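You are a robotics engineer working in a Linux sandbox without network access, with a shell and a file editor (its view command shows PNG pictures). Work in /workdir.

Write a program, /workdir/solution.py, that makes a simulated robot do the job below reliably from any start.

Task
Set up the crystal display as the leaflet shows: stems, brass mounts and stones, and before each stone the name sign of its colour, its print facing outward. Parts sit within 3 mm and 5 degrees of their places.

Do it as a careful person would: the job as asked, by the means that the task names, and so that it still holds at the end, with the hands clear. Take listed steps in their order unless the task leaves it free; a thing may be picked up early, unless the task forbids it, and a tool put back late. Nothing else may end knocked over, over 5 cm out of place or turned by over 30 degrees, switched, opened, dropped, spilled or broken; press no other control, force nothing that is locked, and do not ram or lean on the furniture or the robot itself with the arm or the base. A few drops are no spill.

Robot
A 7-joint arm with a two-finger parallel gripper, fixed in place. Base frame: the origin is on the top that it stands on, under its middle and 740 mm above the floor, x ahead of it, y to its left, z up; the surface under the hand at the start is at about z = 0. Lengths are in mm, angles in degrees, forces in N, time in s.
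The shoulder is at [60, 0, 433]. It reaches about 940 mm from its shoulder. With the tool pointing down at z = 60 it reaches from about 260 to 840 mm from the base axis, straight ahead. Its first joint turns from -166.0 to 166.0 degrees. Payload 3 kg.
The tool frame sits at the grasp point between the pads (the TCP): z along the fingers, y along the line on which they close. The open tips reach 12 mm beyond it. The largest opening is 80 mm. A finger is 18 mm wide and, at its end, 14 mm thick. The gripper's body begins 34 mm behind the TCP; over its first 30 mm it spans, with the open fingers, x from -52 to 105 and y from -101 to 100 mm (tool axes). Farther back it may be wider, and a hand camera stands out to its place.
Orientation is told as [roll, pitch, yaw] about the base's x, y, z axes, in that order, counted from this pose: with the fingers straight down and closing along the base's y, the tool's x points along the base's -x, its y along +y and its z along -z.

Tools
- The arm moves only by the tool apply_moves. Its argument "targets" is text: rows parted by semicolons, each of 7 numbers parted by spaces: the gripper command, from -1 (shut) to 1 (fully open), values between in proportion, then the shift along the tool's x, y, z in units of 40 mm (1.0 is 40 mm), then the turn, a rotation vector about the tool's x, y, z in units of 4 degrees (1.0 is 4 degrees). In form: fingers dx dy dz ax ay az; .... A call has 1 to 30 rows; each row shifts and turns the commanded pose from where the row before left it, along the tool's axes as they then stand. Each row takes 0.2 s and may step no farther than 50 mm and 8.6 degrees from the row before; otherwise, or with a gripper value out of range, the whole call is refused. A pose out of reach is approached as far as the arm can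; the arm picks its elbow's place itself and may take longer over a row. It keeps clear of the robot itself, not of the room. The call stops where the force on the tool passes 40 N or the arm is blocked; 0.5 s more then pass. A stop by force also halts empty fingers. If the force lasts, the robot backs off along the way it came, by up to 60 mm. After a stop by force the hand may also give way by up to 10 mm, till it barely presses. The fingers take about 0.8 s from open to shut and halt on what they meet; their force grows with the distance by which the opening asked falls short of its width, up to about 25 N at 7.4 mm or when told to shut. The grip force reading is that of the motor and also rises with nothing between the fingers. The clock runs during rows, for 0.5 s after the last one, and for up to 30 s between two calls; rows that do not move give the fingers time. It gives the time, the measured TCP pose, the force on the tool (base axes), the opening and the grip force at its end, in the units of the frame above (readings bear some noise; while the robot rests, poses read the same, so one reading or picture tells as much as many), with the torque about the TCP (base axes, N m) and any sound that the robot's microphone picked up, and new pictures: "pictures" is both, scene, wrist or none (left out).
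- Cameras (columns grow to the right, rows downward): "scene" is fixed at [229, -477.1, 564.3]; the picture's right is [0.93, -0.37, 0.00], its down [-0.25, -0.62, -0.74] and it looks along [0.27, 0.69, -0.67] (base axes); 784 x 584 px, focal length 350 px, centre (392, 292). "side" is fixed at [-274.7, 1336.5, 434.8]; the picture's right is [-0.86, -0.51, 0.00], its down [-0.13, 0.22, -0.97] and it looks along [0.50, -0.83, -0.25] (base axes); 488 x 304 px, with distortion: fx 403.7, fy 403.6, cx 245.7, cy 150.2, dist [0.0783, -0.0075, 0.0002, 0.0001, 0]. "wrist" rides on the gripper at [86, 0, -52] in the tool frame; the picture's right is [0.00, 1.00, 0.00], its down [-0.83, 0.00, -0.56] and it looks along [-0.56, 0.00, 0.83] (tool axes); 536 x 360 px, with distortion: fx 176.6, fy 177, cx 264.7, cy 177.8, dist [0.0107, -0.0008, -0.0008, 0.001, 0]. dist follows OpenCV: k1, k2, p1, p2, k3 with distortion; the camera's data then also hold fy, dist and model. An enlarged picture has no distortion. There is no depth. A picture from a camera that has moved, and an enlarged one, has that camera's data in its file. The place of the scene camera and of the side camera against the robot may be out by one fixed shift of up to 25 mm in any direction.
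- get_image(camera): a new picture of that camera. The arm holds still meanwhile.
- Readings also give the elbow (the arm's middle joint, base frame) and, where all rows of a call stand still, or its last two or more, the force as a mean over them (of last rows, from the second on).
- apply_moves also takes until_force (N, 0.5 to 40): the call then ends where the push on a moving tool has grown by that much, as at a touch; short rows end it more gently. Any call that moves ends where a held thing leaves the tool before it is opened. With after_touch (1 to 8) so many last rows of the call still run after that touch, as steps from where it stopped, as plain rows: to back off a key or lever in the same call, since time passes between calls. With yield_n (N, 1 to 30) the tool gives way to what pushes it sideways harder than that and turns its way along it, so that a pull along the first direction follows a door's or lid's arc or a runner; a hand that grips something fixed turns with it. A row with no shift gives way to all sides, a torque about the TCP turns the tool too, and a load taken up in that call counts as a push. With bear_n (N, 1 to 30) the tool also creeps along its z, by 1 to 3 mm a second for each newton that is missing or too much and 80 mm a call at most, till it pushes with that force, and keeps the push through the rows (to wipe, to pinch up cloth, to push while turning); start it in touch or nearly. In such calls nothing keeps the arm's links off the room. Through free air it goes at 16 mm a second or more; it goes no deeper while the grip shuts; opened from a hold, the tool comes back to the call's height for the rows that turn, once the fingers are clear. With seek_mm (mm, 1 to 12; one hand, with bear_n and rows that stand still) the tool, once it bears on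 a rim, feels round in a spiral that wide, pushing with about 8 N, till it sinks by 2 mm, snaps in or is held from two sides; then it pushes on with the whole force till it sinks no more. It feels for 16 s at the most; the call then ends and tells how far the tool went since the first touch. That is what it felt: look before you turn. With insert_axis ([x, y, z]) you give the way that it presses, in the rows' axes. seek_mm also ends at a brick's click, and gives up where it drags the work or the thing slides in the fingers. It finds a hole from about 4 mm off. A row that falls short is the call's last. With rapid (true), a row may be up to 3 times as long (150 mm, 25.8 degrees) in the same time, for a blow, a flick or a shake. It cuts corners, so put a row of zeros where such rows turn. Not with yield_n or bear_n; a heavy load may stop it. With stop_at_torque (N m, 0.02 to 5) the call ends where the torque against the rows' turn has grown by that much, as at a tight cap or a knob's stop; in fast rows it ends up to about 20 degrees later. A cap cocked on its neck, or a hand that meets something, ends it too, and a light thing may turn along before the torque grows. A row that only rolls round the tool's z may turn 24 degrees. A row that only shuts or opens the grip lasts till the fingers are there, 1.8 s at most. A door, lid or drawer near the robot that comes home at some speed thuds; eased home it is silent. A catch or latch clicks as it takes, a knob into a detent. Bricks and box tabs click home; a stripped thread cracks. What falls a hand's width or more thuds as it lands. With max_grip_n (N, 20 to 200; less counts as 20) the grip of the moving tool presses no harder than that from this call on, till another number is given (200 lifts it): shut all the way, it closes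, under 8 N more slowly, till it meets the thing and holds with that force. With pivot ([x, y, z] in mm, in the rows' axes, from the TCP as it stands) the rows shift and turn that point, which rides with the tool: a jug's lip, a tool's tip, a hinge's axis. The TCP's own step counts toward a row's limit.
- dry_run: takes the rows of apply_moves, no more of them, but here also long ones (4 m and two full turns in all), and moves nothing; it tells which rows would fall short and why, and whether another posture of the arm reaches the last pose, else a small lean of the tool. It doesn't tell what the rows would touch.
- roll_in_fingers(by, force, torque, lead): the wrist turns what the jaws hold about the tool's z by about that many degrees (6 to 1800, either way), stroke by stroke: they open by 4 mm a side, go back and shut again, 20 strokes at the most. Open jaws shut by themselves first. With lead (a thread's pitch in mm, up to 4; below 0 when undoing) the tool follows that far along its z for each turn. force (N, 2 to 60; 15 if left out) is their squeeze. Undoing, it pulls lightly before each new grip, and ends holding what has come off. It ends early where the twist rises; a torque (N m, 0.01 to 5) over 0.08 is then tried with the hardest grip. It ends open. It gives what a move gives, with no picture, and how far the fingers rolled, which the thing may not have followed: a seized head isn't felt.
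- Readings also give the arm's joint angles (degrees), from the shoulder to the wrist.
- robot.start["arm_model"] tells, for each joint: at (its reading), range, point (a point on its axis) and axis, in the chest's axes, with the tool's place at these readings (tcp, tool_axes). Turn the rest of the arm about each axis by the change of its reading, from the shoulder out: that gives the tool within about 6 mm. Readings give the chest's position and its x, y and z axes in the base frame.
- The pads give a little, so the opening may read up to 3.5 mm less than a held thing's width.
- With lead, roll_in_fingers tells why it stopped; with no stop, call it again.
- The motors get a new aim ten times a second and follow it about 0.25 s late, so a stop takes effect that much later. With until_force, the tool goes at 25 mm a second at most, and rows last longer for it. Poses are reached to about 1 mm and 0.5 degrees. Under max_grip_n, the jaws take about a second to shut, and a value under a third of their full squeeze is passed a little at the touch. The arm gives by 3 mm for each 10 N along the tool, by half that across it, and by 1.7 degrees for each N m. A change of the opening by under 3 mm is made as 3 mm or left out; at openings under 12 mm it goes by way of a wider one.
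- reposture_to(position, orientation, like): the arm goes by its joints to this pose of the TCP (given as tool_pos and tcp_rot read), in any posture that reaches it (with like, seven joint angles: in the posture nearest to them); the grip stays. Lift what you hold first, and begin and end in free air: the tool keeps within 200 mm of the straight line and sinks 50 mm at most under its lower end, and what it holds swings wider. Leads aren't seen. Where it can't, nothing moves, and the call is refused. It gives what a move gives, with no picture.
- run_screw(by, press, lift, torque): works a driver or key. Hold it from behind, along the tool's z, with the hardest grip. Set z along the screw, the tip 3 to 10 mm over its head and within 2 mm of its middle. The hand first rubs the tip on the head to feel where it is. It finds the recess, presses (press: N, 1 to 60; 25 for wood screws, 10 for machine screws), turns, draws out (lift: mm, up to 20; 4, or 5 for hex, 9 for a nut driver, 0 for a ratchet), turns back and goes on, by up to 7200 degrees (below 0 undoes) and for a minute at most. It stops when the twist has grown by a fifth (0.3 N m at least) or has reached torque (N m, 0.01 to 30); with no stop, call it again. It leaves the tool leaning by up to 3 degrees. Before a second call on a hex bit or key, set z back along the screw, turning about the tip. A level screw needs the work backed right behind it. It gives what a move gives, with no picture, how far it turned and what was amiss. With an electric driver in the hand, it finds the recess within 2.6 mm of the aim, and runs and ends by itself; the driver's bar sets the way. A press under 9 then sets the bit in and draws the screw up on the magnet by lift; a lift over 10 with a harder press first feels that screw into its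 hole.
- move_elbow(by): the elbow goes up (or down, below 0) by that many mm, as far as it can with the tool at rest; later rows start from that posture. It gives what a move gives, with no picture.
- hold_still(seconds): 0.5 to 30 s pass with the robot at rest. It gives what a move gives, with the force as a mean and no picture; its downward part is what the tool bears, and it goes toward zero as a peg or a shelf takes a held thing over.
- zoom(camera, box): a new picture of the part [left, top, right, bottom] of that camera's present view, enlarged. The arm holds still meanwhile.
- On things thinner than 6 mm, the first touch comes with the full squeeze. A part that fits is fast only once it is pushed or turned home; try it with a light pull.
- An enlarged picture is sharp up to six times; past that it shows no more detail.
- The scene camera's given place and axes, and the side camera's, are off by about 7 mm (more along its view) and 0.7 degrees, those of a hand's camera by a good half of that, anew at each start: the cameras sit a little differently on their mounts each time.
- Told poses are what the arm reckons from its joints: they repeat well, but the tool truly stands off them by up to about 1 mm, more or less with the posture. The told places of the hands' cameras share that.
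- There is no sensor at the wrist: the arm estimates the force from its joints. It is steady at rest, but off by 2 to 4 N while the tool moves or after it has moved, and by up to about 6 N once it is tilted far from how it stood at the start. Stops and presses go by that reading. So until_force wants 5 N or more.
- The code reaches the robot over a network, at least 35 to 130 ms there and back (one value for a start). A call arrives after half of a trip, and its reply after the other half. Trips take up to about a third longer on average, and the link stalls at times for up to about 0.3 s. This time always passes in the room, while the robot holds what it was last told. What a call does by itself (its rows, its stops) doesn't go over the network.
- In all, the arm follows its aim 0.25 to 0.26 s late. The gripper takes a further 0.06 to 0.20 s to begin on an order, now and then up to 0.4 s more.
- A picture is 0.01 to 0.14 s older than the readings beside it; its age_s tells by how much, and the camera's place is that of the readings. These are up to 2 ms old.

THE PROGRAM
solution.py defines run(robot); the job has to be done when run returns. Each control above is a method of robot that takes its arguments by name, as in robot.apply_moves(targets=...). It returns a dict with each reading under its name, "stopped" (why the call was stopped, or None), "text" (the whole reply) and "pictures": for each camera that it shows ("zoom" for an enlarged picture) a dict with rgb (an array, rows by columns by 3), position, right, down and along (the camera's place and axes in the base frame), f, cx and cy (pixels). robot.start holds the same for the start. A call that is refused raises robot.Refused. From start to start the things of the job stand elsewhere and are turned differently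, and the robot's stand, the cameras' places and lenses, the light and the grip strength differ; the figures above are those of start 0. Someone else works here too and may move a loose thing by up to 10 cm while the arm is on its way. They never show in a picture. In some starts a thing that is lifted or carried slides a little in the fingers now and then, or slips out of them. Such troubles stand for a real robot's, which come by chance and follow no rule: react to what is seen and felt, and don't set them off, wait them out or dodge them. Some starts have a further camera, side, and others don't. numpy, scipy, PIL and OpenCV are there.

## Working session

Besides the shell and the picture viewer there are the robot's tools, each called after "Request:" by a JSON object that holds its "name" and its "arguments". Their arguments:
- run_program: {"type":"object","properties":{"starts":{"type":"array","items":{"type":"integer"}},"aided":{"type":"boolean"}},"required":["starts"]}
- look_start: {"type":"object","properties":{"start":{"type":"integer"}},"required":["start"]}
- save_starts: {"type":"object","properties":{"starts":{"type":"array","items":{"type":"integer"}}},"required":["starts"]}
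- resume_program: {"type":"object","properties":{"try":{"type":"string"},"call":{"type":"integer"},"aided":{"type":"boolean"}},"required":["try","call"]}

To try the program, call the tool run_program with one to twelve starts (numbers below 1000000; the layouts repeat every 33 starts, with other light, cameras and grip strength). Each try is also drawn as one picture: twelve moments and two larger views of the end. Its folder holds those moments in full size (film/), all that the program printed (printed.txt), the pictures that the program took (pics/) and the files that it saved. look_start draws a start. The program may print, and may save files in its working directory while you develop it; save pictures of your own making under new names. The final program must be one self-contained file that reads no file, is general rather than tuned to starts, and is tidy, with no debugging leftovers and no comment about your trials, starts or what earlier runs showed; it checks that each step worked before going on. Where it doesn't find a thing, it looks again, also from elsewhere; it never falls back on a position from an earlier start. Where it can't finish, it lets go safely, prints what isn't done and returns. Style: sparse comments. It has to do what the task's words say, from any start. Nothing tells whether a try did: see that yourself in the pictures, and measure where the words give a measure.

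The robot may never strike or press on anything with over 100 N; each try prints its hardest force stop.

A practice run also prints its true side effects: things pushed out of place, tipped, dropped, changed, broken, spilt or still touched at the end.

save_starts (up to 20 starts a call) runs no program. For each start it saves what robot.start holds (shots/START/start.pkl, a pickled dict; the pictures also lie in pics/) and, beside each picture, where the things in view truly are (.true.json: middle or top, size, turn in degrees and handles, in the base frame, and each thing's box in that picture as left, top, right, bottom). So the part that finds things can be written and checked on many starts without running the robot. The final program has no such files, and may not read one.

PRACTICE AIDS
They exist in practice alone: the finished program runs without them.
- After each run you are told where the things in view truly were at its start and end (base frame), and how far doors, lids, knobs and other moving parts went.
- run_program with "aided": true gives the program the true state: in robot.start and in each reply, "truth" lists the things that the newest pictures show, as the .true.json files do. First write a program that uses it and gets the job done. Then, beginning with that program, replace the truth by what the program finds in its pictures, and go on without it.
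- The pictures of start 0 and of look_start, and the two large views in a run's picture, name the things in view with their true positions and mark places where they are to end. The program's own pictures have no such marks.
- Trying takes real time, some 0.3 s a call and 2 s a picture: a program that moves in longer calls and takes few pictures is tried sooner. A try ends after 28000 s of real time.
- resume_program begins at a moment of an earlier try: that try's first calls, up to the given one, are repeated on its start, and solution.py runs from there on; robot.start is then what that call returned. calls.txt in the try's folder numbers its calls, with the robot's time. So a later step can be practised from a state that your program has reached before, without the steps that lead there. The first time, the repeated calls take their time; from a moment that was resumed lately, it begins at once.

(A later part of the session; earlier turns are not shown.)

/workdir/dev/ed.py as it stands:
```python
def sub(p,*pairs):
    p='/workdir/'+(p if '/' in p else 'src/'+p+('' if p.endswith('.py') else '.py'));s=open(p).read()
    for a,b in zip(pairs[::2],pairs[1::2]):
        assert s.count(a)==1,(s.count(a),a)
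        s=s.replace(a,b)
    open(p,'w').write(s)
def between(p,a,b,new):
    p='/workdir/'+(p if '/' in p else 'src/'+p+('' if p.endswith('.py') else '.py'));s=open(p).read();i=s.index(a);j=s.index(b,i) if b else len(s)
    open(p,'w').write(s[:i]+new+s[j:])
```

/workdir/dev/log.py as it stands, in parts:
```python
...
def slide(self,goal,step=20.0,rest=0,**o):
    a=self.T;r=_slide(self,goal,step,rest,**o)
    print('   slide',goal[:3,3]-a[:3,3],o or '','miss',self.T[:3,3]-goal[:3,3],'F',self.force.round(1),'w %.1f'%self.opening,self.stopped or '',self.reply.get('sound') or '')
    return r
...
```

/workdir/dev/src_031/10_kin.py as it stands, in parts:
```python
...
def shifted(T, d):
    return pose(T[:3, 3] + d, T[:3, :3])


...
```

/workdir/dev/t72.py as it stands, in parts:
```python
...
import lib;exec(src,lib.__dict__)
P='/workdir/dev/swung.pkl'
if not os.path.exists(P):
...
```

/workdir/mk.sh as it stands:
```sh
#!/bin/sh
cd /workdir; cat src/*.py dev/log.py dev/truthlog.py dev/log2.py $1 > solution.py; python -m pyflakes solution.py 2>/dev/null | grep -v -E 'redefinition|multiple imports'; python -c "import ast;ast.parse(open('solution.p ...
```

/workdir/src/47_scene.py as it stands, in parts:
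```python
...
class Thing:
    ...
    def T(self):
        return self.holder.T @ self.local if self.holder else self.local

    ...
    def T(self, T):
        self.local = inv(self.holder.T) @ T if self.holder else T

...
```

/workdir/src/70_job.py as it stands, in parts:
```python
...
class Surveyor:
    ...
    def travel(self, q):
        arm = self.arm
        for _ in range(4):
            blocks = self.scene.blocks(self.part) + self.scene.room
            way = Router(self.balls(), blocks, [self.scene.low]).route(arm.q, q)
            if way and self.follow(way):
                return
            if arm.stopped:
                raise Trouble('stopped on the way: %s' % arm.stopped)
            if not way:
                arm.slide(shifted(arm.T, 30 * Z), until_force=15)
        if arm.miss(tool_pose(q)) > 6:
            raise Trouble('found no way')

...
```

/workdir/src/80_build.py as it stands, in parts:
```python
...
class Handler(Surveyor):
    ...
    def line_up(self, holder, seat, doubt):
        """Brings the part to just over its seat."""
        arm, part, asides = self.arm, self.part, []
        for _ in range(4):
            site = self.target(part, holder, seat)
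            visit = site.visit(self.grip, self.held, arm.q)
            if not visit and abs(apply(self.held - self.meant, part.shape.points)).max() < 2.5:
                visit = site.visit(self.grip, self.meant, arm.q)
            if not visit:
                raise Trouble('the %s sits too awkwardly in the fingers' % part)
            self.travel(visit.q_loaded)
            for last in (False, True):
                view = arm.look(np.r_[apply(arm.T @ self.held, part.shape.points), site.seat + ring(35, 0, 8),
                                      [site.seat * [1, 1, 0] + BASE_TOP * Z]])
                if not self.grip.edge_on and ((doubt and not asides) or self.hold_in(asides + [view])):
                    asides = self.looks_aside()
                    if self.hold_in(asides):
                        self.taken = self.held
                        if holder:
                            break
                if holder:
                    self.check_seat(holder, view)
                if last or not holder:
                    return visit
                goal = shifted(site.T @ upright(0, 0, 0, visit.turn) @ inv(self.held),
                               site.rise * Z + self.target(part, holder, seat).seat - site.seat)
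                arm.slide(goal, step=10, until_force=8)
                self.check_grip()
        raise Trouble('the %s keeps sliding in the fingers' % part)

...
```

```bash
cd /workdir && grep -h REFUSED runs/0[23]*/printed.txt | sed -E 's/  +/ /g; s/it found no way there; nothing moved//; s/\. / /g' | cut -c1-150 | awk 'NR%2==0' | tail -24; sed -n 1,100p src/50_plan.py; sed -n 138,212p src/50_plan.py; grep -n -i -E 'LIMIT|RANGE|LOW|HIGH' src/10_kin.py | head
```

```text
 REFUSED  [ 90 64 -59 167 83 69 -62.] [ 72 30 -61 170 49 40 -44.] [222 -56 126.] [-0 31 -0.]
 REFUSED  [ 86 57 -58 168 79 62 -61.] [ 71 29 -61 171 48 39 -43.] [222 -56 125.] [-0 30 -0.]
 REFUSED  [ 31 22 -36 153 -111 -11 -70.] [ 34 12 -26 157 -67 8 -101.] [424 87 159.] [ 10 12 178.]
 REFUSED  [ 81 46 -64 138 -101 -22 -39.] [ 67 28 -44 147 -61 0 -80.] [464 175 139.] [ 8 22 171.]
 REFUSED  [-65 24 46 153 87 -9 -17.] [-52 28 47 156 136 -30 38.] [227 -53 152.] [ -2 -18 180.]
 REFUSED  [ 76 42 -68 142 -111 -26 -44.] [ 64 26 -47 149 -67 -2 -83.] [453 146 145.] [ 8 19 175.]
 REFUSED  [ 31 22 -37 153 -110 -12 -71.] [ 34 12 -26 157 -67 8 -101.] [422 85 158.] [ 10 11 178.]
 REFUSED  [ 78 44 -62 137 -105 -21 -37.] [ 66 27 -43 146 -63 1 -78.] [464 180 143.] [ 7 22 171.]
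 REFUSED  [ 84 42 -62 133 -110 -16 -18.] [ 72 26 -45 143 -68 4 -65.] [475 215 162.] [ 4 27 166.]
 REFUSED  [ 95 48 -72 131 -114 -24 -5.] [ 79 30 -52 142 -69 -1 -57.] [484 231 170.] [ -1 29 161.]
 REFUSED  [-40 26 34 151 152 -30 23.] [-18 15 26 155 109 -5 -39.] [384 -28 150.] [ 10 -1 -64.]
 REFUSED  [ 32 23 -37 153 -111 -12 -70.] [ 34 13 -26 157 -67 8 -102.] [421 86 156.] [ 10 11 178.]
 REFUSED  [ 80 45 -63 137 -103 -22 -38.] [ 66 28 -44 146 -62 0 -79.] [464 180 139.] [ 8 22 171.]
 REFUSED  [-64 25 46 151 95 -9 -25.] [-52 29 47 155 137 -30 37.] [230 -53 152.] [ -2 -18 180.]
 REFUSED  [ 76 44 -68 142 -110 -27 -43.] [ 64 27 -47 149 -67 -3 -82.] [455 144 141.] [ 8 19 174.]
 REFUSED  [ 97 50 -80 135 -118 -30 -14.] [ 79 31 -55 145 -72 -5 -63.] [472 193 159.] [ 4 27 168.]
 REFUSED  [ 98 55 -76 131 -112 -30 -7.] [ 81 34 -55 142 -69 -5 -58.] [485 219 159.] [ 0 29 163.]
 REFUSED  [ 98 51 -76 131 -112 -27 -3.] [ 81 32 -55 142 -69 -3 -55.] [486 225 167.] [ -2 29 159.]


# ---------------------------------------------------------------- keeping clear

# Balls (x, y, z, radius) that cover the arm, by link, and the hand, in the tool's frame.
ARM_BALLS = {
    2: [(0, 0, -200, 62), (0, 0, -130, 60), (0, 0, -70, 60)],
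    3: [(0, 0, -55, 60), (0, 0, 55, 60), (-50, 50, 0, 60)],
    4: [(0, 0, -280, 60), (0, 10, -220, 60), (0, 55, -165, 45), (0, 78, -115, 38), (0, 82, -65, 40),
        (0, 60, 0, 60), (0, 90, 0, 46)],
    5: [(0, 0, 8, 52), (44, 0, 5, 50), (88, 40, 0, 48), (88, -10, 0, 47)],
}
HAND_BALLS = np.array(
    [(x, y, -45, 11) for x in (-9, 0, 9) for y in np.linspace(-91, 91, 15)]
    + [(0, y, z, 21) for y in np.linspace(-83, 83, 9) for z in (-62, -82)]
    + [(-41, y, z, 13.5) for y in (-7, 7) for z in (-52, -68)]
    + [(88, -6, -61, 19), (88, 6, -61, 19), (58, 0, -77, 11), (40, 0, -84, 11), (0, 0, -96, 32), (0, 0, -125, 46),
       (0, 0, -155, 45), (0, -66, -122, 25), (0, 60, -118, 16), (0, 90, -105, 14)], float)
FINGER_BALLS = np.array([(x, y, z, 5) for x in (-4.5, 4.5) for y in (5, 9.5) for z in (7.5, -2)]
                        + [(0, 11, -12, 9.5), (0, 15, -24, 11.5)], float)
ARM_LINK = np.concatenate([[k] * len(b) for k, b in ARM_BALLS.items()])
ARM_SPOT = np.concatenate([np.array(b, float) for b in ARM_BALLS.values()])
FAR = 60.0


def finger_balls(opening):
    one = FINGER_BALLS + [0, opening / 2, 0, 0]
    return np.r_[one, one * [1, -1, 1, 1]]


def hand_balls(opening):
    return np.r_[HAND_BALLS, finger_balls(opening)]


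OPEN_HAND = np.r_[HAND_BALLS, finger_balls(80) + [0, 0, 0, 3]]


def balls_of(shape, T):
    """Balls that fill a shape."""
    balls = []
    for block in shape.blocks:
        r = min(block.half.min(), 7.0)
        steps = [np.linspace(r - h, h - r, int(np.ceil((h - r) / 4)) + 1) for h in block.half]
        pts = np.stack(np.meshgrid(*steps), -1).reshape(-1, 3)
        if block.round:
            pts = np.concatenate([ring(block.half[0] - r, z, 12 if block.half[0] > r else 1) for z in steps[2]])
        balls.append(np.c_[apply(T @ block.T, pts), np.full(len(pts), r)])
    return np.concatenate(balls)


def gaps(pts, radii, blocks):
    """Least distance of each set of balls (n, balls, 3) from the blocks, up to FAR."""
    least = np.full(len(pts), FAR)
    if not len(pts):
        return least
    middle = pts.mean(1)
    size = (np.linalg.norm(pts - middle[:, None], axis=-1) + radii).max(1)
    for block in blocks:
        near = block.distance(middle) - size < least
        if near.any():
            least[near] = np.minimum(least[near], (block.distance(pts[near]) - radii).min(1))
    return least


def carried(balls, origins, axes):
    return balls[:, :3] @ axes.transpose(0, 2, 1) + origins[:, None]


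def hand_gaps(poses, balls, blocks):
    poses = np.reshape(poses, (-1, 4, 4))
    return gaps(carried(balls, poses[:, :3, 3], poses[:, :3, :3]), balls[:, 3], blocks)


def free_gaps(poses, balls, blocks):
    """Like hand_gaps, with the zone round its stand that the robot keeps its hand out of, as if that were open."""
    return np.minimum(hand_gaps(poses, balls, blocks), hand_gaps(poses, OPEN_HAND, GUARDED))


def segment_gaps(pts, radii, a, b, radius):
    run = (b - a)[:, None]
    part = np.clip(((pts - a[:, None]) * run).sum(-1) / (run ** 2).sum(-1), 0, 1)
    return (np.linalg.norm(pts - a[:, None] - part[..., None] * run, axis=-1) - radii).min(1) - radius


def arm_gaps(q, blocks):
    """Clearance of the arm's links from the blocks, and of wrist and hand from the arm."""
    p, R = link_frames(q)
    pts = p[:, ARM_LINK] + np.einsum('nbij,bj->nbi', R[:, ARM_LINK], ARM_SPOT[:, :3])
    least = gaps(pts, ARM_SPOT[:, 3], blocks)
    big = HAND_BALLS[HAND_BALLS[:, 3] > 13]
    hand = carried(big, p[:, 6], R[:, 6])
    ends = np.concatenate([pts[:, -7:], hand], 1)
    radii = np.r_[ARM_SPOT[-7:, 3], big[:, 3]]
    across = 65 * R[:, 1, :, 2]
    for a, b, radius in ((p[:, 0] - 200 * Z, p[:, 0], 66), (p[:, 0] - across, p[:, 0] + across, 78),
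                         (p[:, 0], p[:, 2], 66)):
        least = np.minimum(least, segment_gaps(ends, radii, a, b, radius))
    return np.minimum(least, segment_gaps(hand, big[:, 3], p[:, 4] - 120 * R[:, 4, :, 2], p[:, 3], 55))


class Router:
    """Finds ways through joint space that keep arm, hand and load off the blocks."""

    def __init__(self, balls, blocks, below):
        self.balls, self.blocks = balls, blocks + below
        self.rng = np.random.default_rng(1)

    def gaps(self, q):
        p, R = link_frames(q)
        poses = np.zeros((len(p), 4, 4))
        poses[:, :3, :3], poses[:, :3, 3] = R[:, 6], p[:, 6]
        least = np.minimum(free_gaps(poses, self.balls, self.blocks), arm_gaps(q, self.blocks))
        return np.where(poses[:, 2, 2] > 0.3, -1, least)

    def clear(self, a, b):
        q = np.linspace(a, b, int(abs(b - a) @ [0.9, 0.9, 0.7, 0.7, 0.3, 0.3, 0.15]) + 3)
        need = np.full(len(q), self.margin)
        for end, gap in self.ends:
            need = np.minimum(need, gap - 1.5 + 0.6 * abs(q - end).max(1))
        return all((self.gaps(q[k::4]) >= need[k::4]).all() for k in (2, 0, 1, 3) if k < len(q))

    def lifted(self, q, height):
        T = tool_pose(q)
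        for z in np.arange(T[2, 3] + 40, height + 39, 40):
            T[2, 3] = z
            inward = T[:3, 3] - SHOULDER
            T[:2, 3] += unit(inward[:2]) * np.clip(400 - np.hypot(*inward[:2]), -1, 1) * 12
            higher, miss = track(q, T)
            if miss[0] < 30:
                q = np.clip(higher[0], JOINT_MIN + 3, JOINT_MAX - 3)
        return q

    def route(self, start, goal):
        self.ends = [(q, self.gaps(q)[0]) for q in (start, goal)]
        for self.margin in (22.0, 12.0):
            for height in (0, 130, 190, 250, 320, 400):
                way = [start, self.lifted(start, height), self.lifted(goal, height), goal]
                if all(self.clear(a, b) for a, b in zip(way, way[1:])):
                    return self.shortened(way)
            way = self.explore(start, goal)
            if way:
                return self.shortened(way)
        return None

    def explore(self, start, goal):
        trees = [[(start, None)], [(goal, None)]]
        for k in range(260):
            mix = self.rng.uniform()
            aim = mix * start + (1 - mix) * goal + self.rng.normal(0, 1, 7) * [25, 25, 25, 25, 30, 30, 20]
            aim = np.clip(aim, JOINT_MIN + 5, JOINT_MAX - 5)
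            tips = []
            for tree in trees[::1 if k % 2 else -1]:
                node = min(tree, key=lambda n: abs(n[0] - aim).sum())
                reach = min(1, (400 if tips else 30) / max(abs(aim - node[0]).max(), 1e-6))
                aim = node[0] + reach * (aim - node[0])
                if not self.clear(node[0], aim):
                    break
                tree.append((aim, node))
                tips.append(tree[-1])
            if len(tips) == 2:
                halves = [[], []]
                for half, node in zip(halves, tips[::1 if k % 2 else -1]):
                    while node:
                        half.append(node[0])
                        node = node[1]
                return halves[0][::-1] + halves[1][1:]
        return None

    def shortened(self, way):
        short, i = [way[0]], 0
        while i < len(way) - 1:
            i = next(j for j in range(len(way) - 1, i, -1) if j == i + 1 or self.clear(way[i], way[j]))
            if abs(way[i] - short[-1]).max() > 1e-6:
                short.append(way[i])
        return short
122:    q7 = np.radians(np.tile(np.arange(JOINT_MIN[6], JOINT_MAX[6], step), 2))
152:    for k in range(rounds + 1):
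```

```bash
cd /workdir && cat > /tmp/ed6.py <<'E'
import sys;sys.path.insert(0,'/workdir/dev')
from ed import *
sub('70_job','''        for _ in range(4):
            blocks = self.scene.blocks(self.part) + self.scene.room
''','''        for _ in range(10):
            blocks = self.scene.blocks(self.part) + self.scene.room
''','''            if not way:
                arm.slide(shifted(arm.T, 30 * Z), until_force=15)
''','''            if not way and (arm.T[2, 3] > 300 or not arm.slide(shifted(arm.T, 30 * Z), until_force=15)):
                break
''')
E
python /tmp/ed6.py && ./mk.sh && echo built
```

```text
built
```

Request:
{"name": "run_program", "arguments": {"starts": [174,175,176,177,178,179,180,181,182,183,184,199], "aided": true}}

```text
start 174: the program ran to its end; ended at 1277 s after 847 calls; force stops 0; side effects: none; picture: runs/036_start174/film.png
truly, at the start (base frame, mm): short brass stem middle [348.0, 81.0, 42.0], turned -85.0 degrees; brass mount middle [206.0, 49.0, 13.0], turned 158.0 degrees; purple amethyst stone middle [129.0, -535.0, 33.0], turned 153.0 degrees; purple name sign middle [264.0, -406.0, 28.0], turned -94.0 degrees; medium brass stem middle [340.0, 180.0, 57.0], turned -85.0 degrees; brass mount middle [373.0, 299.0, 13.0], turned -160.0 degrees; pink rose quartz stone middle [276.0, -597.0, 22.0], turned -168.0 degrees; pink name sign middle [344.0, -411.0, 28.0], turned -94.0 degrees; long brass stem middle [336.0, 230.0, 72.0], turned -85.0 degrees; brass mount middle [177.0, 167.0, 13.0], turned -100.0 degrees; green malachite stone middle [179.0, -622.0, 29.0], turned -141.0 degrees; green name sign middle [184.0, -401.0, 28.0], turned -94.0 degrees; medium brass stem middle [352.0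, 31.0, 57.0], turned -85.0 degrees; brass mount middle [556.0, 221.0, 13.0], turned 157.0 degrees; blue lapis stone middle [70.0, -324.0, 35.0], turned 14.0 degrees; blue name sign middle [304.0, -409.0, 28.0], turned -94.0 degrees
truly, at the end (base frame, mm): short brass stem middle [248.0, -304.0, 44.0], turned -150.0 degrees; brass mount middle [249.0, -56.0, 74.0], turned 128.0 degrees; purple amethyst stone middle [249.0, -56.0, 114.0], turned -30.0 degrees; purple name sign middle [196.0, -56.0, 40.0], turned -90.0 degrees; medium brass stem middle [249.0, -117.0, 59.0], turned -105.0 degrees; brass mount middle [249.0, -117.0, 104.0], turned -175.0 degrees; pink rose quartz stone middle [249.0, -118.0, 133.0], turned -79.0 degrees; pink name sign middle [196.0, -118.0, 40.0], turned -90.0 degrees; long brass stem middle [248.0, -180.0, 74.0], turned -165.0 degrees; brass mount middle [248.0, -304.0, 74.0], turned 155.0 degrees; green malachite stone middle [249.0, -181.0, 170.0], turned -113.0 degrees; green name sign middle [196.0, -180.0, 40.0], turned -90.0 degrees; medium brass stem middle [248.0, -242.0, 59.0], turned -150.0 degrees; brass mount middle [248.0, -242.0, 105.0], turned -83.0 degrees; blue lapis stone middle [248.0, -243.0, 147.0], turned 90.0 degrees; blue name sign middle [196.0, -242.0, 40.0], turned -90.0 degrees

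start 175: the program ran to its end; ended at 1074 s after 696 calls; force stops 0; side effects: none; picture: runs/036_start175/film.png
truly, at the start (base frame, mm): short brass stem middle [247.0, 290.0, 42.0], turned -45.0 degrees; brass mount middle [207.0, 196.0, 13.0], turned -42.0 degrees; purple amethyst stone middle [600.0, -265.0, 33.0], turned 176.0 degrees; purple name sign middle [572.0, -129.0, 28.0], turned -41.0 degrees; medium brass stem middle [177.0, 360.0, 57.0], turned -45.0 degrees; brass mount middle [461.0, 110.0, 13.0], turned 27.0 degrees; pink rose quartz stone middle [713.0, -113.0, 22.0], turned 21.0 degrees; pink name sign middle [624.0, -69.0, 28.0], turned -41.0 degrees; long brass stem middle [141.0, 396.0, 72.0], turned -45.0 degrees; brass mount middle [348.0, 475.0, 13.0], turned 87.0 degrees; green malachite stone middle [466.0, -415.0, 29.0], turned 142.0 degrees; green name sign middle [519.0, -190.0, 28.0], turned -41.0 degrees; medium brass stem middle [283.0, 254.0, 57.0], turned -45.0 degrees; brass mount middle [301.0, 400.0, 13.0], turned -92.0 degrees; blue lapis stone middle [516.0, -276.0, 35.0], turned 22.0 degrees; blue name sign middle [598.0, -99.0, 28.0], turned -41.0 degrees
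truly, at the end (base frame, mm): short brass stem middle [461.0, -40.0, 44.0], turned -150.0 degrees; brass mount middle [285.0, 136.0, 74.0], turned -41.0 degrees; purple amethyst stone middle [285.0, 135.0, 114.0], turned -165.0 degrees; purple name sign middle [249.0, 99.0, 40.0], turned -45.0 degrees; medium brass stem middle [330.0, 92.0, 59.0], turned -45.0 degrees; brass mount middle [461.0, -39.0, 75.0], turned 11.0 degrees; pink rose quartz stone middle [330.0, 91.0, 133.0], turned 111.0 degrees; pink name sign middle [292.0, 55.0, 40.0], turned -45.0 degrees; long brass stem middle [373.0, 48.0, 74.0], turned -120.0 degrees; brass mount middle [417.0, 4.0, 105.0], turned 27.0 degrees; green malachite stone middle [374.0, 48.0, 170.0], turned -172.0 degrees; green name sign middle [337.0, 11.0, 40.0], turned -45.0 degrees; medium brass stem middle [417.0, 4.0, 59.0], turned -106.0 degrees; brass mount middle [329.0, 92.0, 104.0], turned -152.0 degrees; blue lapis stone middle [418.0, 4.0, 147.0], turned 45.0 degrees; blue name sign middle [380.0, -32.0, 40.0], turned -45.0 degrees

start 176: the program ran to its end; ended at 1228 s after 853 calls; force stops 0; side effects: none; picture: runs/036_start176/film.png
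truly, at the start (base frame, mm): short brass stem middle [301.0, 279.0, 42.0], turned -45.0 degrees; brass mount middle [391.0, 363.0, 13.0], turned 148.0 degrees; purple amethyst stone middle [784.0, -132.0, 33.0], turned -37.0 degrees; purple name sign middle [604.0, -150.0, 28.0], turned -43.0 degrees; medium brass stem middle [230.0, 350.0, 57.0], turned -45.0 degrees; brass mount middle [424.0, 176.0, 13.0], turned -80.0 degrees; pink rose quartz stone middle [729.0, -193.0, 22.0], turned -56.0 degrees; pink name sign middle [658.0, -92.0, 28.0], turned -43.0 degrees; long brass stem middle [194.0, 385.0, 72.0], turned -45.0 degrees; brass mount middle [53.0, 294.0, 13.0], turned 170.0 degrees; green malachite stone middle [863.0, -197.0, 29.0], turned -178.0 degrees; green name sign middle [549.0, -209.0, 28.0], turned -43.0 degrees; medium brass stem middle [336.0, 244.0, 57.0], turned -45.0 degrees; brass mount middle [90.0, 416.0, 13.0], turned -62.0 degrees; blue lapis stone middle [437.0, -275.0, 35.0], turned -95.0 degrees; blue name sign middle [631.0, -121.0, 28.0], turned -43.0 degrees
truly, at the end (base frame, mm): short brass stem middle [496.0, -75.0, 44.0], turned -121.0 degrees; brass mount middle [497.0, -75.0, 75.0], turned 58.0 degrees; purple amethyst stone middle [320.0, 100.0, 114.0], turned 135.0 degrees; purple name sign middle [284.0, 64.0, 40.0], turned -45.0 degrees; medium brass stem middle [365.0, 56.0, 59.0], turned -75.0 degrees; brass mount middle [320.0, 100.0, 74.0], turned -49.0 degrees; pink rose quartz stone middle [366.0, 56.0, 133.0], turned -25.0 degrees; pink name sign middle [328.0, 20.0, 40.0], turned -45.0 degrees; long brass stem middle [409.0, 13.0, 74.0], turned -120.0 degrees; brass mount middle [452.0, -31.0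, 105.0], turned 65.0 degrees; green malachite stone middle [410.0, 12.0, 170.0], turned 1.0 degrees; green name sign middle [372.0, -24.0, 40.0], turned -45.0 degrees; medium brass stem middle [452.0, -31.0, 59.0], turned -90.0 degrees; brass mount middle [409.0, 13.0, 134.0], turned -165.0 degrees; blue lapis stone middle [452.0, -31.0, 147.0], turned -45.0 degrees; blue name sign middle [416.0, -68.0, 40.0], turned -45.0 degrees

start 177: the program ran to its end; ended at 1161 s after 825 calls; force stops 0; side effects: none; picture: runs/036_start177/film.png
truly, at the start (base frame, mm): short brass stem middle [297.0, 239.0, 42.0], turned -49.0 degrees; brass mount middle [255.0, -15.0, 13.0], turned 87.0 degrees; purple amethyst stone middle [823.0, -120.0, 33.0], turned 11.0 degrees; purple name sign middle [641.0, -192.0, 28.0], turned -47.0 degrees; medium brass stem middle [232.0, 315.0, 57.0], turned -49.0 degrees; brass mount middle [280.0, 394.0, 13.0], turned 79.0 degrees; pink rose quartz stone middle [886.0, -182.0, 22.0], turned 101.0 degrees; pink name sign middle [699.0, -138.0, 28.0], turned -47.0 degrees; long brass stem middle [199.0, 353.0, 72.0], turned -49.0 degrees; brass mount middle [173.0, 217.0, 13.0], turned 50.0 degrees; green malachite stone middle [680.0, -304.0, 29.0], turned -87.0 degrees; green name sign middle [582.0, -247.0, 28.0], turned -47.0 degrees; medium brass stem middle [329.0, 201.0, 57.0], turned -49.0 degrees; brass mount middle [439.0, 109.0, 13.0], turned -173.0 degrees; blue lapis stone middle [409.0, -235.0, 35.0], turned 158.0 degrees; blue name sign middle [670.0, -165.0, 28.0], turned -47.0 degrees
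truly, at the end (base frame, mm): short brass stem middle [531.0, -110.0, 44.0], turned 180.0 degrees; brass mount middle [531.0, -111.0, 74.0], turned 102.0 degrees; purple amethyst stone middle [357.0, 65.0, 114.0], turned -165.0 degrees; purple name sign middle [320.0, 28.0, 40.0], turned -45.0 degrees; medium brass stem middle [401.0, 21.0, 59.0], turned -30.0 degrees; brass mount middle [444.0, -24.0, 135.0], turned 3.0 degrees; pink rose quartz stone middle [402.0, 20.0, 133.0], turned -95.0 degrees; pink name sign middle [364.0, -16.0, 40.0], turned -45.0 degrees; long brass stem middle [444.0, -23.0, 74.0], turned -120.0 degrees; brass mount middle [401.0, 21.0, 104.0], turned 4.0 degrees; green malachite stone middle [445.0, -25.0, 170.0], turned -57.0 degrees; green name sign middle [407.0, -60.0, 40.0], turned -45.0 degrees; medium brass stem middle [488.0, -66.0, 59.0], turned -89.0 degrees; brass mount middle [356.0, 65.0, 74.0], turned 172.0 degrees; blue lapis stone middle [488.0, -68.0, 147.0], turned 135.0 degrees; blue name sign middle [451.0, -103.0, 40.0], turned -45.0 degrees

start 178: the program ran to its end; ended at 1139 s after 727 calls; force stops 0; side effects: none; picture: runs/036_start178/film.png
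truly, at the start (base frame, mm): short brass stem middle [410.0, 535.0, 42.0], turned -90.0 degrees; brass mount middle [403.0, 335.0, 13.0], turned 117.0 degrees; purple amethyst stone middle [489.0, 10.0, 33.0], turned 98.0 degrees; purple name sign middle [290.0, 9.0, 28.0], turned -112.0 degrees; medium brass stem middle [410.0, 635.0, 57.0], turned -90.0 degrees; brass mount middle [307.0, 488.0, 13.0], turned -23.0 degrees; pink rose quartz stone middle [177.0, -160.0, 22.0], turned -157.0 degrees; pink name sign middle [364.0, -21.0, 28.0], turned -112.0 degrees; long brass stem middle [410.0, 685.0, 72.0], turned -90.0 degrees; brass mount middle [155.0, 752.0, 13.0], turned -48.0 degrees; green malachite stone middle [363.0, -116.0, 29.0], turned -71.0 degrees; green name sign middle [215.0, 39.0, 28.0], turned -112.0 degrees; medium brass stem middle [410.0, 485.0, 57.0], turned -90.0 degrees; brass mount middle [288.0, 646.0, 13.0], turned 180.0 degrees; blue lapis stone middle [547.0, -20.0, 35.0], turned -58.0 degrees; blue name sign middle [327.0, -6.0, 28.0], turned -112.0 degrees
truly, at the end (base frame, mm): short brass stem middle [298.0, 146.0, 44.0], turned 1.0 degrees; brass mount middle [298.0, 146.0, 75.0], turned 150.0 degrees; purple amethyst stone middle [298.0, 395.0, 114.0], turned 150.0 degrees; purple name sign middle [246.0, 394.0, 40.0], turned -90.0 degrees; medium brass stem middle [298.0, 332.0, 59.0], turned -120.0 degrees; brass mount middle [298.0, 395.0, 74.0], turned -24.0 degrees; pink rose quartz stone middle [299.0, 333.0, 133.0], turned -53.0 degrees; pink name sign middle [246.0, 332.0, 40.0], turned -90.0 degrees; long brass stem middle [298.0, 269.0, 74.0], turned -105.0 degrees; brass mount middle [298.0, 270.0,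 134.0], turned -77.0 degrees; green malachite stone middle [297.0, 270.0, 170.0], turned 7.0 degrees; green name sign middle [246.0, 270.0, 40.0], turned -90.0 degrees; medium brass stem middle [298.0, 208.0, 59.0], turned 105.0 degrees; brass mount middle [298.0, 332.0, 104.0], turned 179.0 degrees; blue lapis stone middle [297.0, 207.0, 147.0], turned -180.0 degrees; blue name sign middle [246.0, 208.0, 40.0], turned -90.0 degrees

start 179: the program ran to its end; ended at 1108 s after 771 calls; force stops 0; side effects: none; picture: runs/036_start179/film.png
truly, at the start (base frame, mm): short brass stem middle [695.0, 106.0, 42.0], turned -139.0 degrees; brass mount middle [558.0, 5.0, 13.0], turned -1.0 degrees; purple amethyst stone middle [114.0, -460.0, 33.0], turned 118.0 degrees; purple name sign middle [186.0, -182.0, 28.0], turned -163.0 degrees; medium brass stem middle [770.0, 172.0, 57.0], turned -139.0 degrees; brass mount middle [423.0, 284.0, 13.0], turned -127.0 degrees; pink rose quartz stone middle [344.0, -373.0, 22.0], turned 20.0 degrees; pink name sign middle [209.0, -258.0, 28.0], turned -163.0 degrees; long brass stem middle [807.0, 205.0, 72.0], turned -139.0 degrees; brass mount middle [617.0, 167.0, 13.0], turned -62.0 degrees; green malachite stone middle [309.0, -297.0, 29.0], turned 14.0 degrees; green name sign middle [163.0, -105.0, 28.0], turned -163.0 degrees; medium brass stem middle [657.0, 72.0, 57.0], turned -139.0 degrees; brass mount middle [463.0, -110.0, 13.0], turned 113.0 degrees; blue lapis stone middle [383.0, -490.0, 35.0], turned 87.0 degrees; blue name sign middle [198.0, -220.0, 28.0], turned -163.0 degrees
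truly, at the end (base frame, mm): short brass stem middle [314.0, -107.0, 44.0], turned -45.0 degrees; brass mount middle [490.0, 67.0, 74.0], turned 15.0 degrees; purple amethyst stone middle [489.0, 66.0, 114.0], turned -135.0 degrees; purple name sign middle [452.0, 104.0, 40.0], turned -135.0 degrees; medium brass stem middle [445.0, 24.0, 59.0], turned -135.0 degrees; brass mount middle [358.0, -64.0, 105.0], turned -156.0 degrees; pink rose quartz stone middle [445.0, 23.0, 133.0], turned 65.0 degrees; pink name sign middle [408.0, 61.0, 40.0], turned -135.0 degrees; long brass stem middle [401.0, -20.0, 74.0], turned -90.0 degrees; brass mount middle [445.0, 24.0, 104.0], turned -45.0 degrees; green malachite stone middle [402.0, -19.0, 170.0], turned 72.0 degrees; green name sign middle [365.0, 17.0, 40.0], turned -135.0 degrees; medium brass stem middle [358.0, -63.0, 59.0], turned 165.0 degrees; brass mount middle [314.0, -107.0, 75.0], turned 68.0 degrees; blue lapis stone middle [359.0, -64.0, 147.0], turned -45.0 degrees; blue name sign middle [321.0, -27.0, 40.0], turned -135.0 degrees

start 180: the program ran to its end; ended at 1082 s after 720 calls; force stops 0; side effects: none; picture: runs/036_start180/film.png
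truly, at the start (base frame, mm): short brass stem middle [298.0, 205.0, 42.0], turned -94.0 degrees; brass mount middle [377.0, 148.0, 13.0], turned -170.0 degrees; purple amethyst stone middle [141.0, -247.0, 33.0], turned -15.0 degrees; purple name sign middle [319.0, -407.0, 28.0], turned -81.0 degrees; medium brass stem middle [304.0, 305.0, 57.0], turned -94.0 degrees; brass mount middle [223.0, 104.0, 13.0], turned -7.0 degrees; pink rose quartz stone middle [324.0, -655.0, 22.0], turned -70.0 degrees; pink name sign middle [398.0, -395.0, 28.0], turned -81.0 degrees; long brass stem middle [308.0, 355.0, 72.0], turned -94.0 degrees; brass mount middle [429.0, -127.0, 13.0], turned 110.0 degrees; green malachite stone middle [361.0, -527.0, 29.0], turned -6.0 degrees; green name sign middle [240.0, -418.0, 28.0], turned -81.0 degrees; medium brass stem middle [295.0, 155.0, 57.0], turned -94.0 degrees; brass mount middle [393.0, 83.0, 13.0], turned -146.0 degrees; blue lapis stone middle [507.0, -411.0, 35.0], turned -121.0 degrees; blue name sign middle [359.0, -401.0, 28.0], turned -81.0 degrees
truly, at the end (base frame, mm): short brass stem middle [298.0, -254.0, 44.0], turned 164.0 degrees; brass mount middle [299.0, -192.0, 105.0], turned 130.0 degrees; purple amethyst stone middle [299.0, -6.0, 114.0], turned 90.0 degrees; purple name sign middle [246.0, -6.0, 40.0], turned -90.0 degrees; medium brass stem middle [298.0, -68.0, 59.0], turned -120.0 degrees; brass mount middle [298.0, -68.0, 104.0], turned -35.0 degrees; pink rose quartz stone middle [298.0, -68.0, 133.0], turned 139.0 degrees; pink name sign middle [246.0, -68.0, 40.0], turned -90.0 degrees; long brass stem middle [298.0, -130.0, 74.0], turned 180.0 degrees; brass mount middle [298.0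, -254.0, 75.0], turned 80.0 degrees; green malachite stone middle [299.0, -131.0, 170.0], turned -6.0 degrees; green name sign middle [246.0, -130.0, 40.0], turned -90.0 degrees; medium brass stem middle [298.0, -192.0, 59.0], turned -165.0 degrees; brass mount middle [299.0, -6.0, 74.0], turned -130.0 degrees; blue lapis stone middle [300.0, -193.0, 147.0], turned 0.0 degrees; blue name sign middle [246.0, -192.0, 40.0], turned -90.0 degrees

start 181: the program ran to its end; ended at 1120 s after 758 calls; force stops 0; side effects: none; picture: runs/036_start181/film.png
truly, at the start (base frame, mm): short brass stem middle [691.0, 152.0, 42.0], turned -132.0 degrees; brass mount middle [456.0, -37.0, 13.0], turned 4.0 degrees; purple amethyst stone middle [226.0, -345.0, 33.0], turned 57.0 degrees; purple name sign middle [244.0, -109.0, 28.0], turned -137.0 degrees; medium brass stem middle [758.0, 226.0, 57.0], turned -132.0 degrees; brass mount middle [529.0, 60.0, 13.0], turned -102.0 degrees; pink name sign middle [299.0, -167.0, 28.0], turned -137.0 degrees; long brass stem middle [791.0, 263.0, 72.0], turned -132.0 degrees; brass mount middle [667.0, 245.0, 13.0], turned 144.0 degrees; green malachite stone middle [112.0, -185.0, 29.0], turned -15.0 degrees; green name sign middle [189.0, -51.0, 28.0], turned -137.0 degrees; medium brass stem middle [657.0, 115.0, 57.0], turned -132.0 degrees; brass mount middle [783.0, 87.0, 13.0], turned -85.0 degrees; blue lapis stone middle [336.0, -361.0, 35.0], turned -147.0 degrees; blue name sign middle [271.0, -138.0, 28.0], turned -137.0 degrees; short brass stem middle [724.0, 189.0, 42.0], turned -132.0 degrees
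truly, at the end (base frame, mm): short brass stem middle [314.0, -37.0, 44.0], turned 45.0 degrees; brass mount middle [314.0, -37.0, 75.0], turned 4.0 degrees; purple amethyst stone middle [489.0, 138.0, 114.0], turned -135.0 degrees; purple name sign middle [452.0, 175.0, 40.0], turned -135.0 degrees; medium brass stem middle [446.0, 95.0, 59.0], turned -150.0 degrees; brass mount middle [490.0, 138.0, 74.0], turned -73.0 degrees; pink rose quartz stone middle [447.0, 95.0, 133.0], turned 110.0 degrees; pink name sign middle [409.0, 132.0, 40.0], turned -135.0 degrees; long brass stem middle [402.0, 51.0, 74.0], turned 60.0 degrees; brass mount middle [358.0, 7.0, 105.0], turned -6.0 degrees; green malachite stone middle [403.0, 51.0, 170.0], turned 59.0 degrees; green name sign middle [365.0, 87.0, 40.0], turned -135.0 degrees; medium brass stem middle [358.0, 7.0, 59.0], turned 60.0 degrees; brass mount middle [402.0, 51.0, 134.0], turned -70.0 degrees; blue lapis stone middle [359.0, 6.0, 147.0], turned -45.0 degrees; blue name sign middle [321.0, 44.0, 40.0], turned -135.0 degrees

start 182: the program ran to its end; ended at 1234 s after 832 calls; force stops 0; side effects: none; picture: runs/036_start182/film.png
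truly, at the start (base frame, mm): short brass stem middle [265.0, 244.0, 42.0], turned -45.0 degrees; brass mount middle [179.0, 139.0, 13.0], turned -124.0 degrees; purple amethyst stone middle [496.0, -474.0, 33.0], turned 19.0 degrees; purple name sign middle [559.0, -155.0, 28.0], turned -44.0 degrees; medium brass stem middle [194.0, 315.0, 57.0], turned -45.0 degrees; brass mount middle [442.0, 37.0, 13.0], turned -148.0 degrees; pink rose quartz stone middle [807.0, -234.0, 22.0], turned -117.0 degrees; pink name sign middle [614.0, -97.0, 28.0], turned -44.0 degrees; long brass stem middle [159.0, 350.0, 72.0], turned -45.0 degrees; brass mount middle [399.0, 103.0, 13.0], turned 58.0 degrees; green malachite stone middle [610.0, -268.0, 29.0], turned -10.0 degrees; green name sign middle [503.0, -213.0, 28.0], turned -44.0 degrees; medium brass stem middle [301.0, 209.0, 57.0], turned -45.0 degrees; brass mount middle [351.0, 344.0, 13.0], turned -116.0 degrees; blue lapis stone middle [346.0, -330.0, 35.0], turned -36.0 degrees; blue name sign middle [586.0, -126.0, 28.0], turned -44.0 degrees
truly, at the end (base frame, mm): short brass stem middle [461.0, -111.0, 44.0], turned -150.0 degrees; brass mount middle [330.0, 21.0, 104.0], turned -64.0 degrees; purple amethyst stone middle [285.0, 65.0, 114.0], turned -45.0 degrees; purple name sign middle [249.0, 29.0, 40.0], turned -45.0 degrees; medium brass stem middle [330.0, 22.0, 59.0], turned -120.0 degrees; brass mount middle [461.0, -111.0, 74.0], turned 180.0 degrees; pink rose quartz stone middle [330.0, 22.0, 133.0], turned 78.0 degrees; pink name sign middle [292.0, -15.0, 40.0], turned -45.0 degrees; long brass stem middle [374.0, -23.0, 74.0], turned -120.0 degrees; brass mount middle [285.0,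 65.0, 74.0], turned 88.0 degrees; green malachite stone middle [373.0, -21.0, 170.0], turned 96.0 degrees; green name sign middle [337.0, -60.0, 40.0], turned -45.0 degrees; medium brass stem middle [417.0, -67.0, 59.0], turned -90.0 degrees; brass mount middle [417.0, -67.0, 105.0], turned 168.0 degrees; blue lapis stone middle [418.0, -68.0, 147.0], turned -45.0 degrees; blue name sign middle [381.0, -103.0, 40.0], turned -45.0 degrees

start 183: the program ran to its end; ended at 1148 s after 733 calls; force stops 0; side effects: none; picture: runs/036_start183/film.png
truly, at the start (base frame, mm): short brass stem middle [310.0, 35.0, 42.0], turned -90.0 degrees; brass mount middle [24.0, -214.0, 13.0], turned -2.0 degrees; purple amethyst stone middle [241.0, -572.0, 33.0], turned -87.0 degrees; purple name sign middle [207.0, -460.0, 28.0], turned -93.0 degrees; medium brass stem middle [310.0, 135.0, 57.0], turned -90.0 degrees; brass mount middle [323.0, -98.0, 13.0], turned -114.0 degrees; pink rose quartz stone middle [240.0, -758.0, 22.0], turned -26.0 degrees; pink name sign middle [287.0, -465.0, 28.0], turned -93.0 degrees; long brass stem middle [310.0, 185.0, 72.0], turned -90.0 degrees; brass mount middle [235.0, 235.0, 13.0], turned 88.0 degrees; green malachite stone middle [364.0, -582.0, 29.0], turned -170.0 degrees; green name sign middle [127.0, -456.0, 28.0], turned -93.0 degrees; medium brass stem middle [310.0, -15.0, 57.0], turned -90.0 degrees; brass mount middle [411.0, 205.0, 13.0], turned 113.0 degrees; blue lapis stone middle [220.0, -639.0, 35.0], turned -106.0 degrees; blue name sign middle [247.0, -462.0, 28.0], turned -93.0 degrees
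truly, at the end (base frame, mm): short brass stem middle [225.0, -365.0, 44.0], turned -149.0 degrees; brass mount middle [225.0, -365.0, 75.0], turned 51.0 degrees; purple amethyst stone middle [222.0, -117.0, 114.0], turned -89.0 degrees; purple name sign middle [169.0, -118.0, 40.0], turned -89.0 degrees; medium brass stem middle [222.0, -179.0, 59.0], turned -104.0 degrees; brass mount middle [221.0, -117.0, 74.0], turned -130.0 degrees; pink rose quartz stone middle [222.0, -180.0, 133.0], turned 138.0 degrees; pink name sign middle [170.0, -180.0, 40.0], turned -89.0 degrees; long brass stem middle [223.0, -241.0, 74.0], turned 166.0 degrees; brass mount middle [224.0, -304.0, 105.0], turned -47.0 degrees; green malachite stone middle [223.0, -242.0, 170.0], turned -65.0 degrees; green name sign middle [171.0, -242.0, 40.0], turned -89.0 degrees; medium brass stem middle [224.0, -303.0, 59.0], turned -150.0 degrees; brass mount middle [223.0, -241.0, 134.0], turned 23.0 degrees; blue lapis stone middle [223.0, -304.0, 147.0], turned -89.0 degrees; blue name sign middle [172.0, -304.0, 40.0], turned -89.0 degrees

start 184: the program ran to its end; ended at 1205 s after 803 calls; force stops 0; side effects: none; picture: runs/036_start184/film.png
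truly, at the start (base frame, mm): short brass stem middle [265.0, 315.0, 42.0], turned -45.0 degrees; brass mount middle [185.0, 530.0, 13.0], turned 60.0 degrees; purple amethyst stone middle [678.0, -166.0, 33.0], turned 52.0 degrees; purple name sign middle [571.0, -65.0, 28.0], turned -46.0 degrees; medium brass stem middle [194.0, 385.0, 57.0], turned -45.0 degrees; brass mount middle [170.0, 184.0, 13.0], turned -18.0 degrees; pink rose quartz stone middle [432.0, -213.0, 22.0], turned 22.0 degrees; pink name sign middle [628.0, -9.0, 28.0], turned -46.0 degrees; long brass stem middle [159.0, 421.0, 72.0], turned -45.0 degrees; brass mount middle [65.0, 391.0, 13.0], turned -75.0 degrees; green malachite stone middle [323.0, -199.0, 29.0], turned 130.0 degrees; green name sign middle [514.0, -121.0, 28.0], turned -46.0 degrees; medium brass stem middle [301.0, 279.0, 57.0], turned -45.0 degrees; brass mount middle [415.0, 497.0, 13.0], turned 30.0 degrees; blue lapis stone middle [612.0, -243.0, 35.0], turned 39.0 degrees; blue name sign middle [599.0, -37.0, 28.0], turned -46.0 degrees
truly, at the end (base frame, mm): short brass stem middle [461.0, -39.0, 44.0], turned -150.0 degrees; brass mount middle [374.0, 46.0, 135.0], turned -14.0 degrees; purple amethyst stone middle [287.0, 137.0, 114.0], turned 75.0 degrees; purple name sign middle [248.0, 99.0, 40.0], turned -45.0 degrees; medium brass stem middle [330.0, 91.0, 59.0], turned -60.0 degrees; brass mount middle [286.0, 136.0, 74.0], turned 42.0 degrees; pink rose quartz stone middle [330.0, 90.0, 133.0], turned 54.0 degrees; pink name sign middle [293.0, 56.0, 40.0], turned -45.0 degrees; long brass stem middle [373.0, 47.0, 74.0], turned -120.0 degrees; brass mount middle [330.0, 91.0, 104.0], turned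 -3.0 degrees; green malachite stone middle [375.0, 45.0, 170.0], turned 174.0 degrees; green name sign middle [336.0, 12.0, 40.0], turned -45.0 degrees; medium brass stem middle [417.0, 4.0, 59.0], turned -90.0 degrees; brass mount middle [417.0, 3.0, 105.0], turned -55.0 degrees; blue lapis stone middle [417.0, 2.0, 147.0], turned 45.0 degrees; blue name sign middle [381.0, -33.0, 40.0], turned -45.0 degrees

start 199: the program ran to its end; ended at 1143 s after 733 calls; force stops 0; side effects: none; picture: runs/036_start199/film.png
truly, at the start (base frame, mm): short brass stem middle [390.0, 338.0, 42.0], turned -92.0 degrees; brass mount middle [427.0, 205.0, 13.0], turned 81.0 degrees; purple amethyst stone middle [305.0, -324.0, 33.0], turned -155.0 degrees; purple name sign middle [337.0, -152.0, 28.0], turned -95.0 degrees; medium brass stem middle [394.0, 438.0, 57.0], turned -92.0 degrees; brass mount middle [150.0, 281.0, 13.0], turned -98.0 degrees; pink rose quartz stone middle [423.0, -284.0, 22.0], turned 6.0 degrees; pink name sign middle [417.0, -158.0, 28.0], turned -95.0 degrees; long brass stem middle [396.0, 488.0, 72.0], turned -92.0 degrees; brass mount middle [561.0, 493.0, 13.0], turned -93.0 degrees; green malachite stone middle [144.0, -254.0, 29.0], turned 168.0 degrees; green name sign middle [258.0, -146.0, 28.0], turned -95.0 degrees; medium brass stem middle [389.0, 288.0, 57.0], turned -92.0 degrees; brass mount middle [394.0, 144.0, 13.0], turned 86.0 degrees; blue lapis stone middle [198.0, -378.0, 35.0], turned 132.0 degrees; blue name sign middle [377.0, -155.0, 28.0], turned -95.0 degrees
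truly, at the end (base frame, mm): short brass stem middle [298.0, -54.0, 44.0], turned -90.0 degrees; brass mount middle [298.0, -54.0, 75.0], turned 50.0 degrees; purple amethyst stone middle [298.0, 194.0, 114.0], turned -90.0 degrees; purple name sign middle [246.0, 194.0, 40.0], turned -90.0 degrees; medium brass stem middle [298.0, 132.0, 59.0], turned -60.0 degrees; brass mount middle [298.0, 132.0, 104.0], turned -142.0 degrees; pink rose quartz stone middle [298.0, 131.0, 133.0], turned 97.0 degrees; pink name sign middle [246.0, 132.0, 40.0], turned -90.0 degrees; long brass stem middle [298.0, 70.0, 74.0], turned -134.0 degrees; brass mount middle [298.0, 70.0, 134.0], turned 176.0 degrees; green malachite stone middle [299.0, 70.0, 170.0], turned -100.0 degrees; green name sign middle [246.0, 70.0, 40.0], turned -90.0 degrees; medium brass stem middle [298.0, 8.0, 59.0], turned -165.0 degrees; brass mount middle [298.0, 194.0, 74.0], turned 101.0 degrees; blue lapis stone middle [299.0, 8.0, 147.0], turned -180.0 degrees; blue name sign middle [246.0, 8.0, 40.0], turned -90.0 degrees
```

```bash
cd /workdir; for d in runs/036_*; do echo "${d##*_} $(grep -h EVAL $d/printed.txt | cut -c1-130) $(grep -h -E '^END' $d/printed.txt)"; grep -E '^(Trouble|Not done|Trace)' $d/printed.txt | sort | uniq -c | cut -c5-90; done; grep -E 'SITS (green|blue|purple) stone|SHOVE' runs/036_start184/printed.txt | cut -c1-140; grep -E 'SITS (green|blue|purple|pink) stone|SHOVE' runs/036_start177/printed.txt | cut -c1-140
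```

```text
start174 EVAL 16 worst 1.4 OK END real 1293 clock 1276
start175 EVAL 16 worst 1.7 OK END real 1149 clock 1074
start176 EVAL 16 worst 1.7 OK END real 1289 clock 1228
  1 Trouble: the 60 mm stem stayed behind
  1 Trouble: the blue stone is not where it was
  1 Trouble: the yellow stone is not where it was
start177 EVAL 16 worst 2.1 OK END real 1214 clock 1161
  1 Trouble: the green stone sits askew
start178 EVAL 16 worst 2.3 OK END real 1192 clock 1139
  1 Trouble: the mount is not where it was
start179 EVAL 16 worst 3.1 [('brass mount', [2.1, -0.5, -1.0], 0), ('purple amethyst stone', [2.1, -2.0, -1.1], 0)] END real 1188 clock 1108
start180 EVAL 16 worst 1.9 OK END real 1187 clock 1082
start181 EVAL 16 worst 1.8 OK END real 1191 clock 1120
  1 Trouble: the pink stone is not where it was
  1 Trouble: things have been moved
start182 EVAL 16 worst 2.1 OK END real 1311 clock 1234
start183 EVAL 16 worst 1.8 OK END real 1249 clock 1148
  1 Trouble: the mount is not where it was
start184 EVAL 16 worst 3.6 [('pink rose quartz stone', [-1.9, -1.4, -0.9], 0), ('green malachite stone', [-1.7, -3.1, -1.0], 1), ('blue lap END real 1283 clock 1205
  1 Trouble: the mount is not where it was
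start199 EVAL 16 worst 1.1 OK END real 1196 clock 1143
  1 Trouble: the yellow stone is not where it was
SITS purple stone [ 1.95  0.31 -0.1 ] lean 0.0 sway 2.0 [152] err [ 0.2 -0.1  1. ] lean 0/1
SHOVE [-1.  -0.8  0. ] went [-0.9 -1.4  0. ]
SITS purple stone [ 1.19  0.71 -0.11] lean 0.0 sway 1.4 [156] err [-0.2 -0.1  0.7] lean 0/0
SITS blue stone [-0.51 -1.92 -0.33] lean 0.0 sway 2.0 [174] err [-0.5  0.  -0.7] lean 0/0
SHOVE [0.7 1.5 0. ] went [0.6 1.2 0. ]
SITS blue stone [-0.31 -1.87 -0.31] lean 0.0 sway 1.9 [178] err [-0.3  0.6 -0.8] lean 0/0
SITS green stone [ 1.8  -1.31 -0.  ] lean 0.4 sway 2.1 [184] err [ 0.1 -0.7  1.4] lean 0/0
SHOVE [-0.5  1.1  0. ] went [-0.8  1.3  0. ]
SITS green stone [ 0.44 -0.35 -0.21] lean 0.0 sway 0.6 [188] err [ 0.1 -0.7  0.8] lean 0/0
SITS blue stone [-0.54 -1.92 -0.71] lean 0.2 sway 2.1 [189, 190] err [-0.3 -0.7 -1. ] lean 0/0
SITS green stone [ 0.27 -1.14 -0.23] lean 1.1 sway 1.7 [191, 192] err [-0.8 -0.2  0.6] lean 1/0
SITS purple stone [ 0.85  0.72 -0.4 ] lean 0.4 sway 1.3 [193, 194] err [ 0.5 -1.1  1. ] lean 0/0
SHOVE [0.5 1.7 0. ] went [0.4 1.7 0. ]
SITS blue stone [-0.6 -1.7 -0.2] lean 0.0 sway 1.8 [198] err [ 0.1  0.7 -0.1] lean 0/0
SITS purple stone [ 0.57  0.27 -0.25] lean 0.0 sway 0.6 [145] err [ 0.1 -0.6  1.2] lean 0/0
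SITS pink stone [ 0.37 -0.78  0.16] lean 0.0 sway 0.9 [157] err [-0.2 -0.2  1.1] lean 0/0
SITS blue stone [ 0.67 -0.98 -0.25] lean 0.0 sway 1.2 [163] err [ 0.2 -0.1 -0.1] lean 0/0
SITS green stone [ 0.8  -1.62 -0.29] lean 0.0 sway 1.8 [169] err [-0.4 -0.1  1. ] lean 0/1
SITS blue stone [ 0.27 -0.91 -0.28] lean 0.2 sway 1.1 [170, 171] err [ 0.  -0.  -0.6] lean 0/0
SITS green stone [ 0.12 -2.15 -0.25] lean 1.2 sway 2.7 [172, 173] err [-0.9 -0.4  0.7] lean 1/1
SITS purple stone [ 0.64  0.24 -0.19] lean 0.2 sway 0.7 [174, 175] err [ 0.1 -0.1  0.6] lean 0/0
SITS pink stone [ 1.32 -0.77  0.43] lean 0.8 sway 1.8 [174, 175] err [-0.6 -0.1  1. ] lean 1/0
SHOVE [-0.1  1.3  0. ] went [-0.1  1.6 -0. ]
NOTSITS green stone [ 1.22 -3.4  -0.19] lean 0.0 sway 3.6 [179] err [ 0.  -0.1  0.9] lean 0/1
NOTSITS green stone [ 1.04 -3.55 -0.88] lean 1.7 sway 4.6 [179, 180] err [-0.2 -0.   0.1] lean 2/1
NOTSITS green stone [ 1.4  -3.73 -0.15] lean 2.0 sway 5.0 [179, 180, 181] err [0.2 0.1 1.5] lean 2/1
NOTSITS green stone [ 1.45 -3.89 -0.23] lean 1.7 sway 5.0 [180, 181, 182] err [ 0.8 -0.5  0.8] lean 2/1
SITS green stone [ 0.88 -2.08 -0.26] lean 0.0 sway 2.3 [188] err [-0.  -0.7  1.1] lean 0/1
SHOVE [-0.3  1.8  0. ] went [-0.5  1.4  0. ]
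SITS green stone [ 0.08 -1.47 -0.27] lean 0.0 sway 1.5 [192] err [-0.7 -0.2  1.2] lean 0/1
SITS blue stone [ 0.28 -0.99 -0.33] lean 0.2 sway 1.1 [193, 194] err [ 0.1 -0.1 -0.6] lean 0/0
SITS green stone [ 0.19 -2.14 -0.31] lean 1.0 sway 2.6 [195, 196] err [-1.  -0.3  0.8] lean 1/1
SITS purple stone [ 0.67  0.29 -0.24] lean 0.2 sway 0.8 [197, 198] err [-0.2 -0.1  0.9] lean 0/0
SITS pink stone [ 1.32 -0.68  0.34] lean 0.8 sway 1.8 [197, 198] err [-0.8 -0.1  1.3] lean 1/0
SHOVE [-0.2  1.5  0. ] went [-0.4  1.2  0. ]
SITS green stone [ 0.66 -2.08 -0.18] lean 0.0 sway 2.2 [202] err [-0.4 -0.7  0.8] lean 0/1
```

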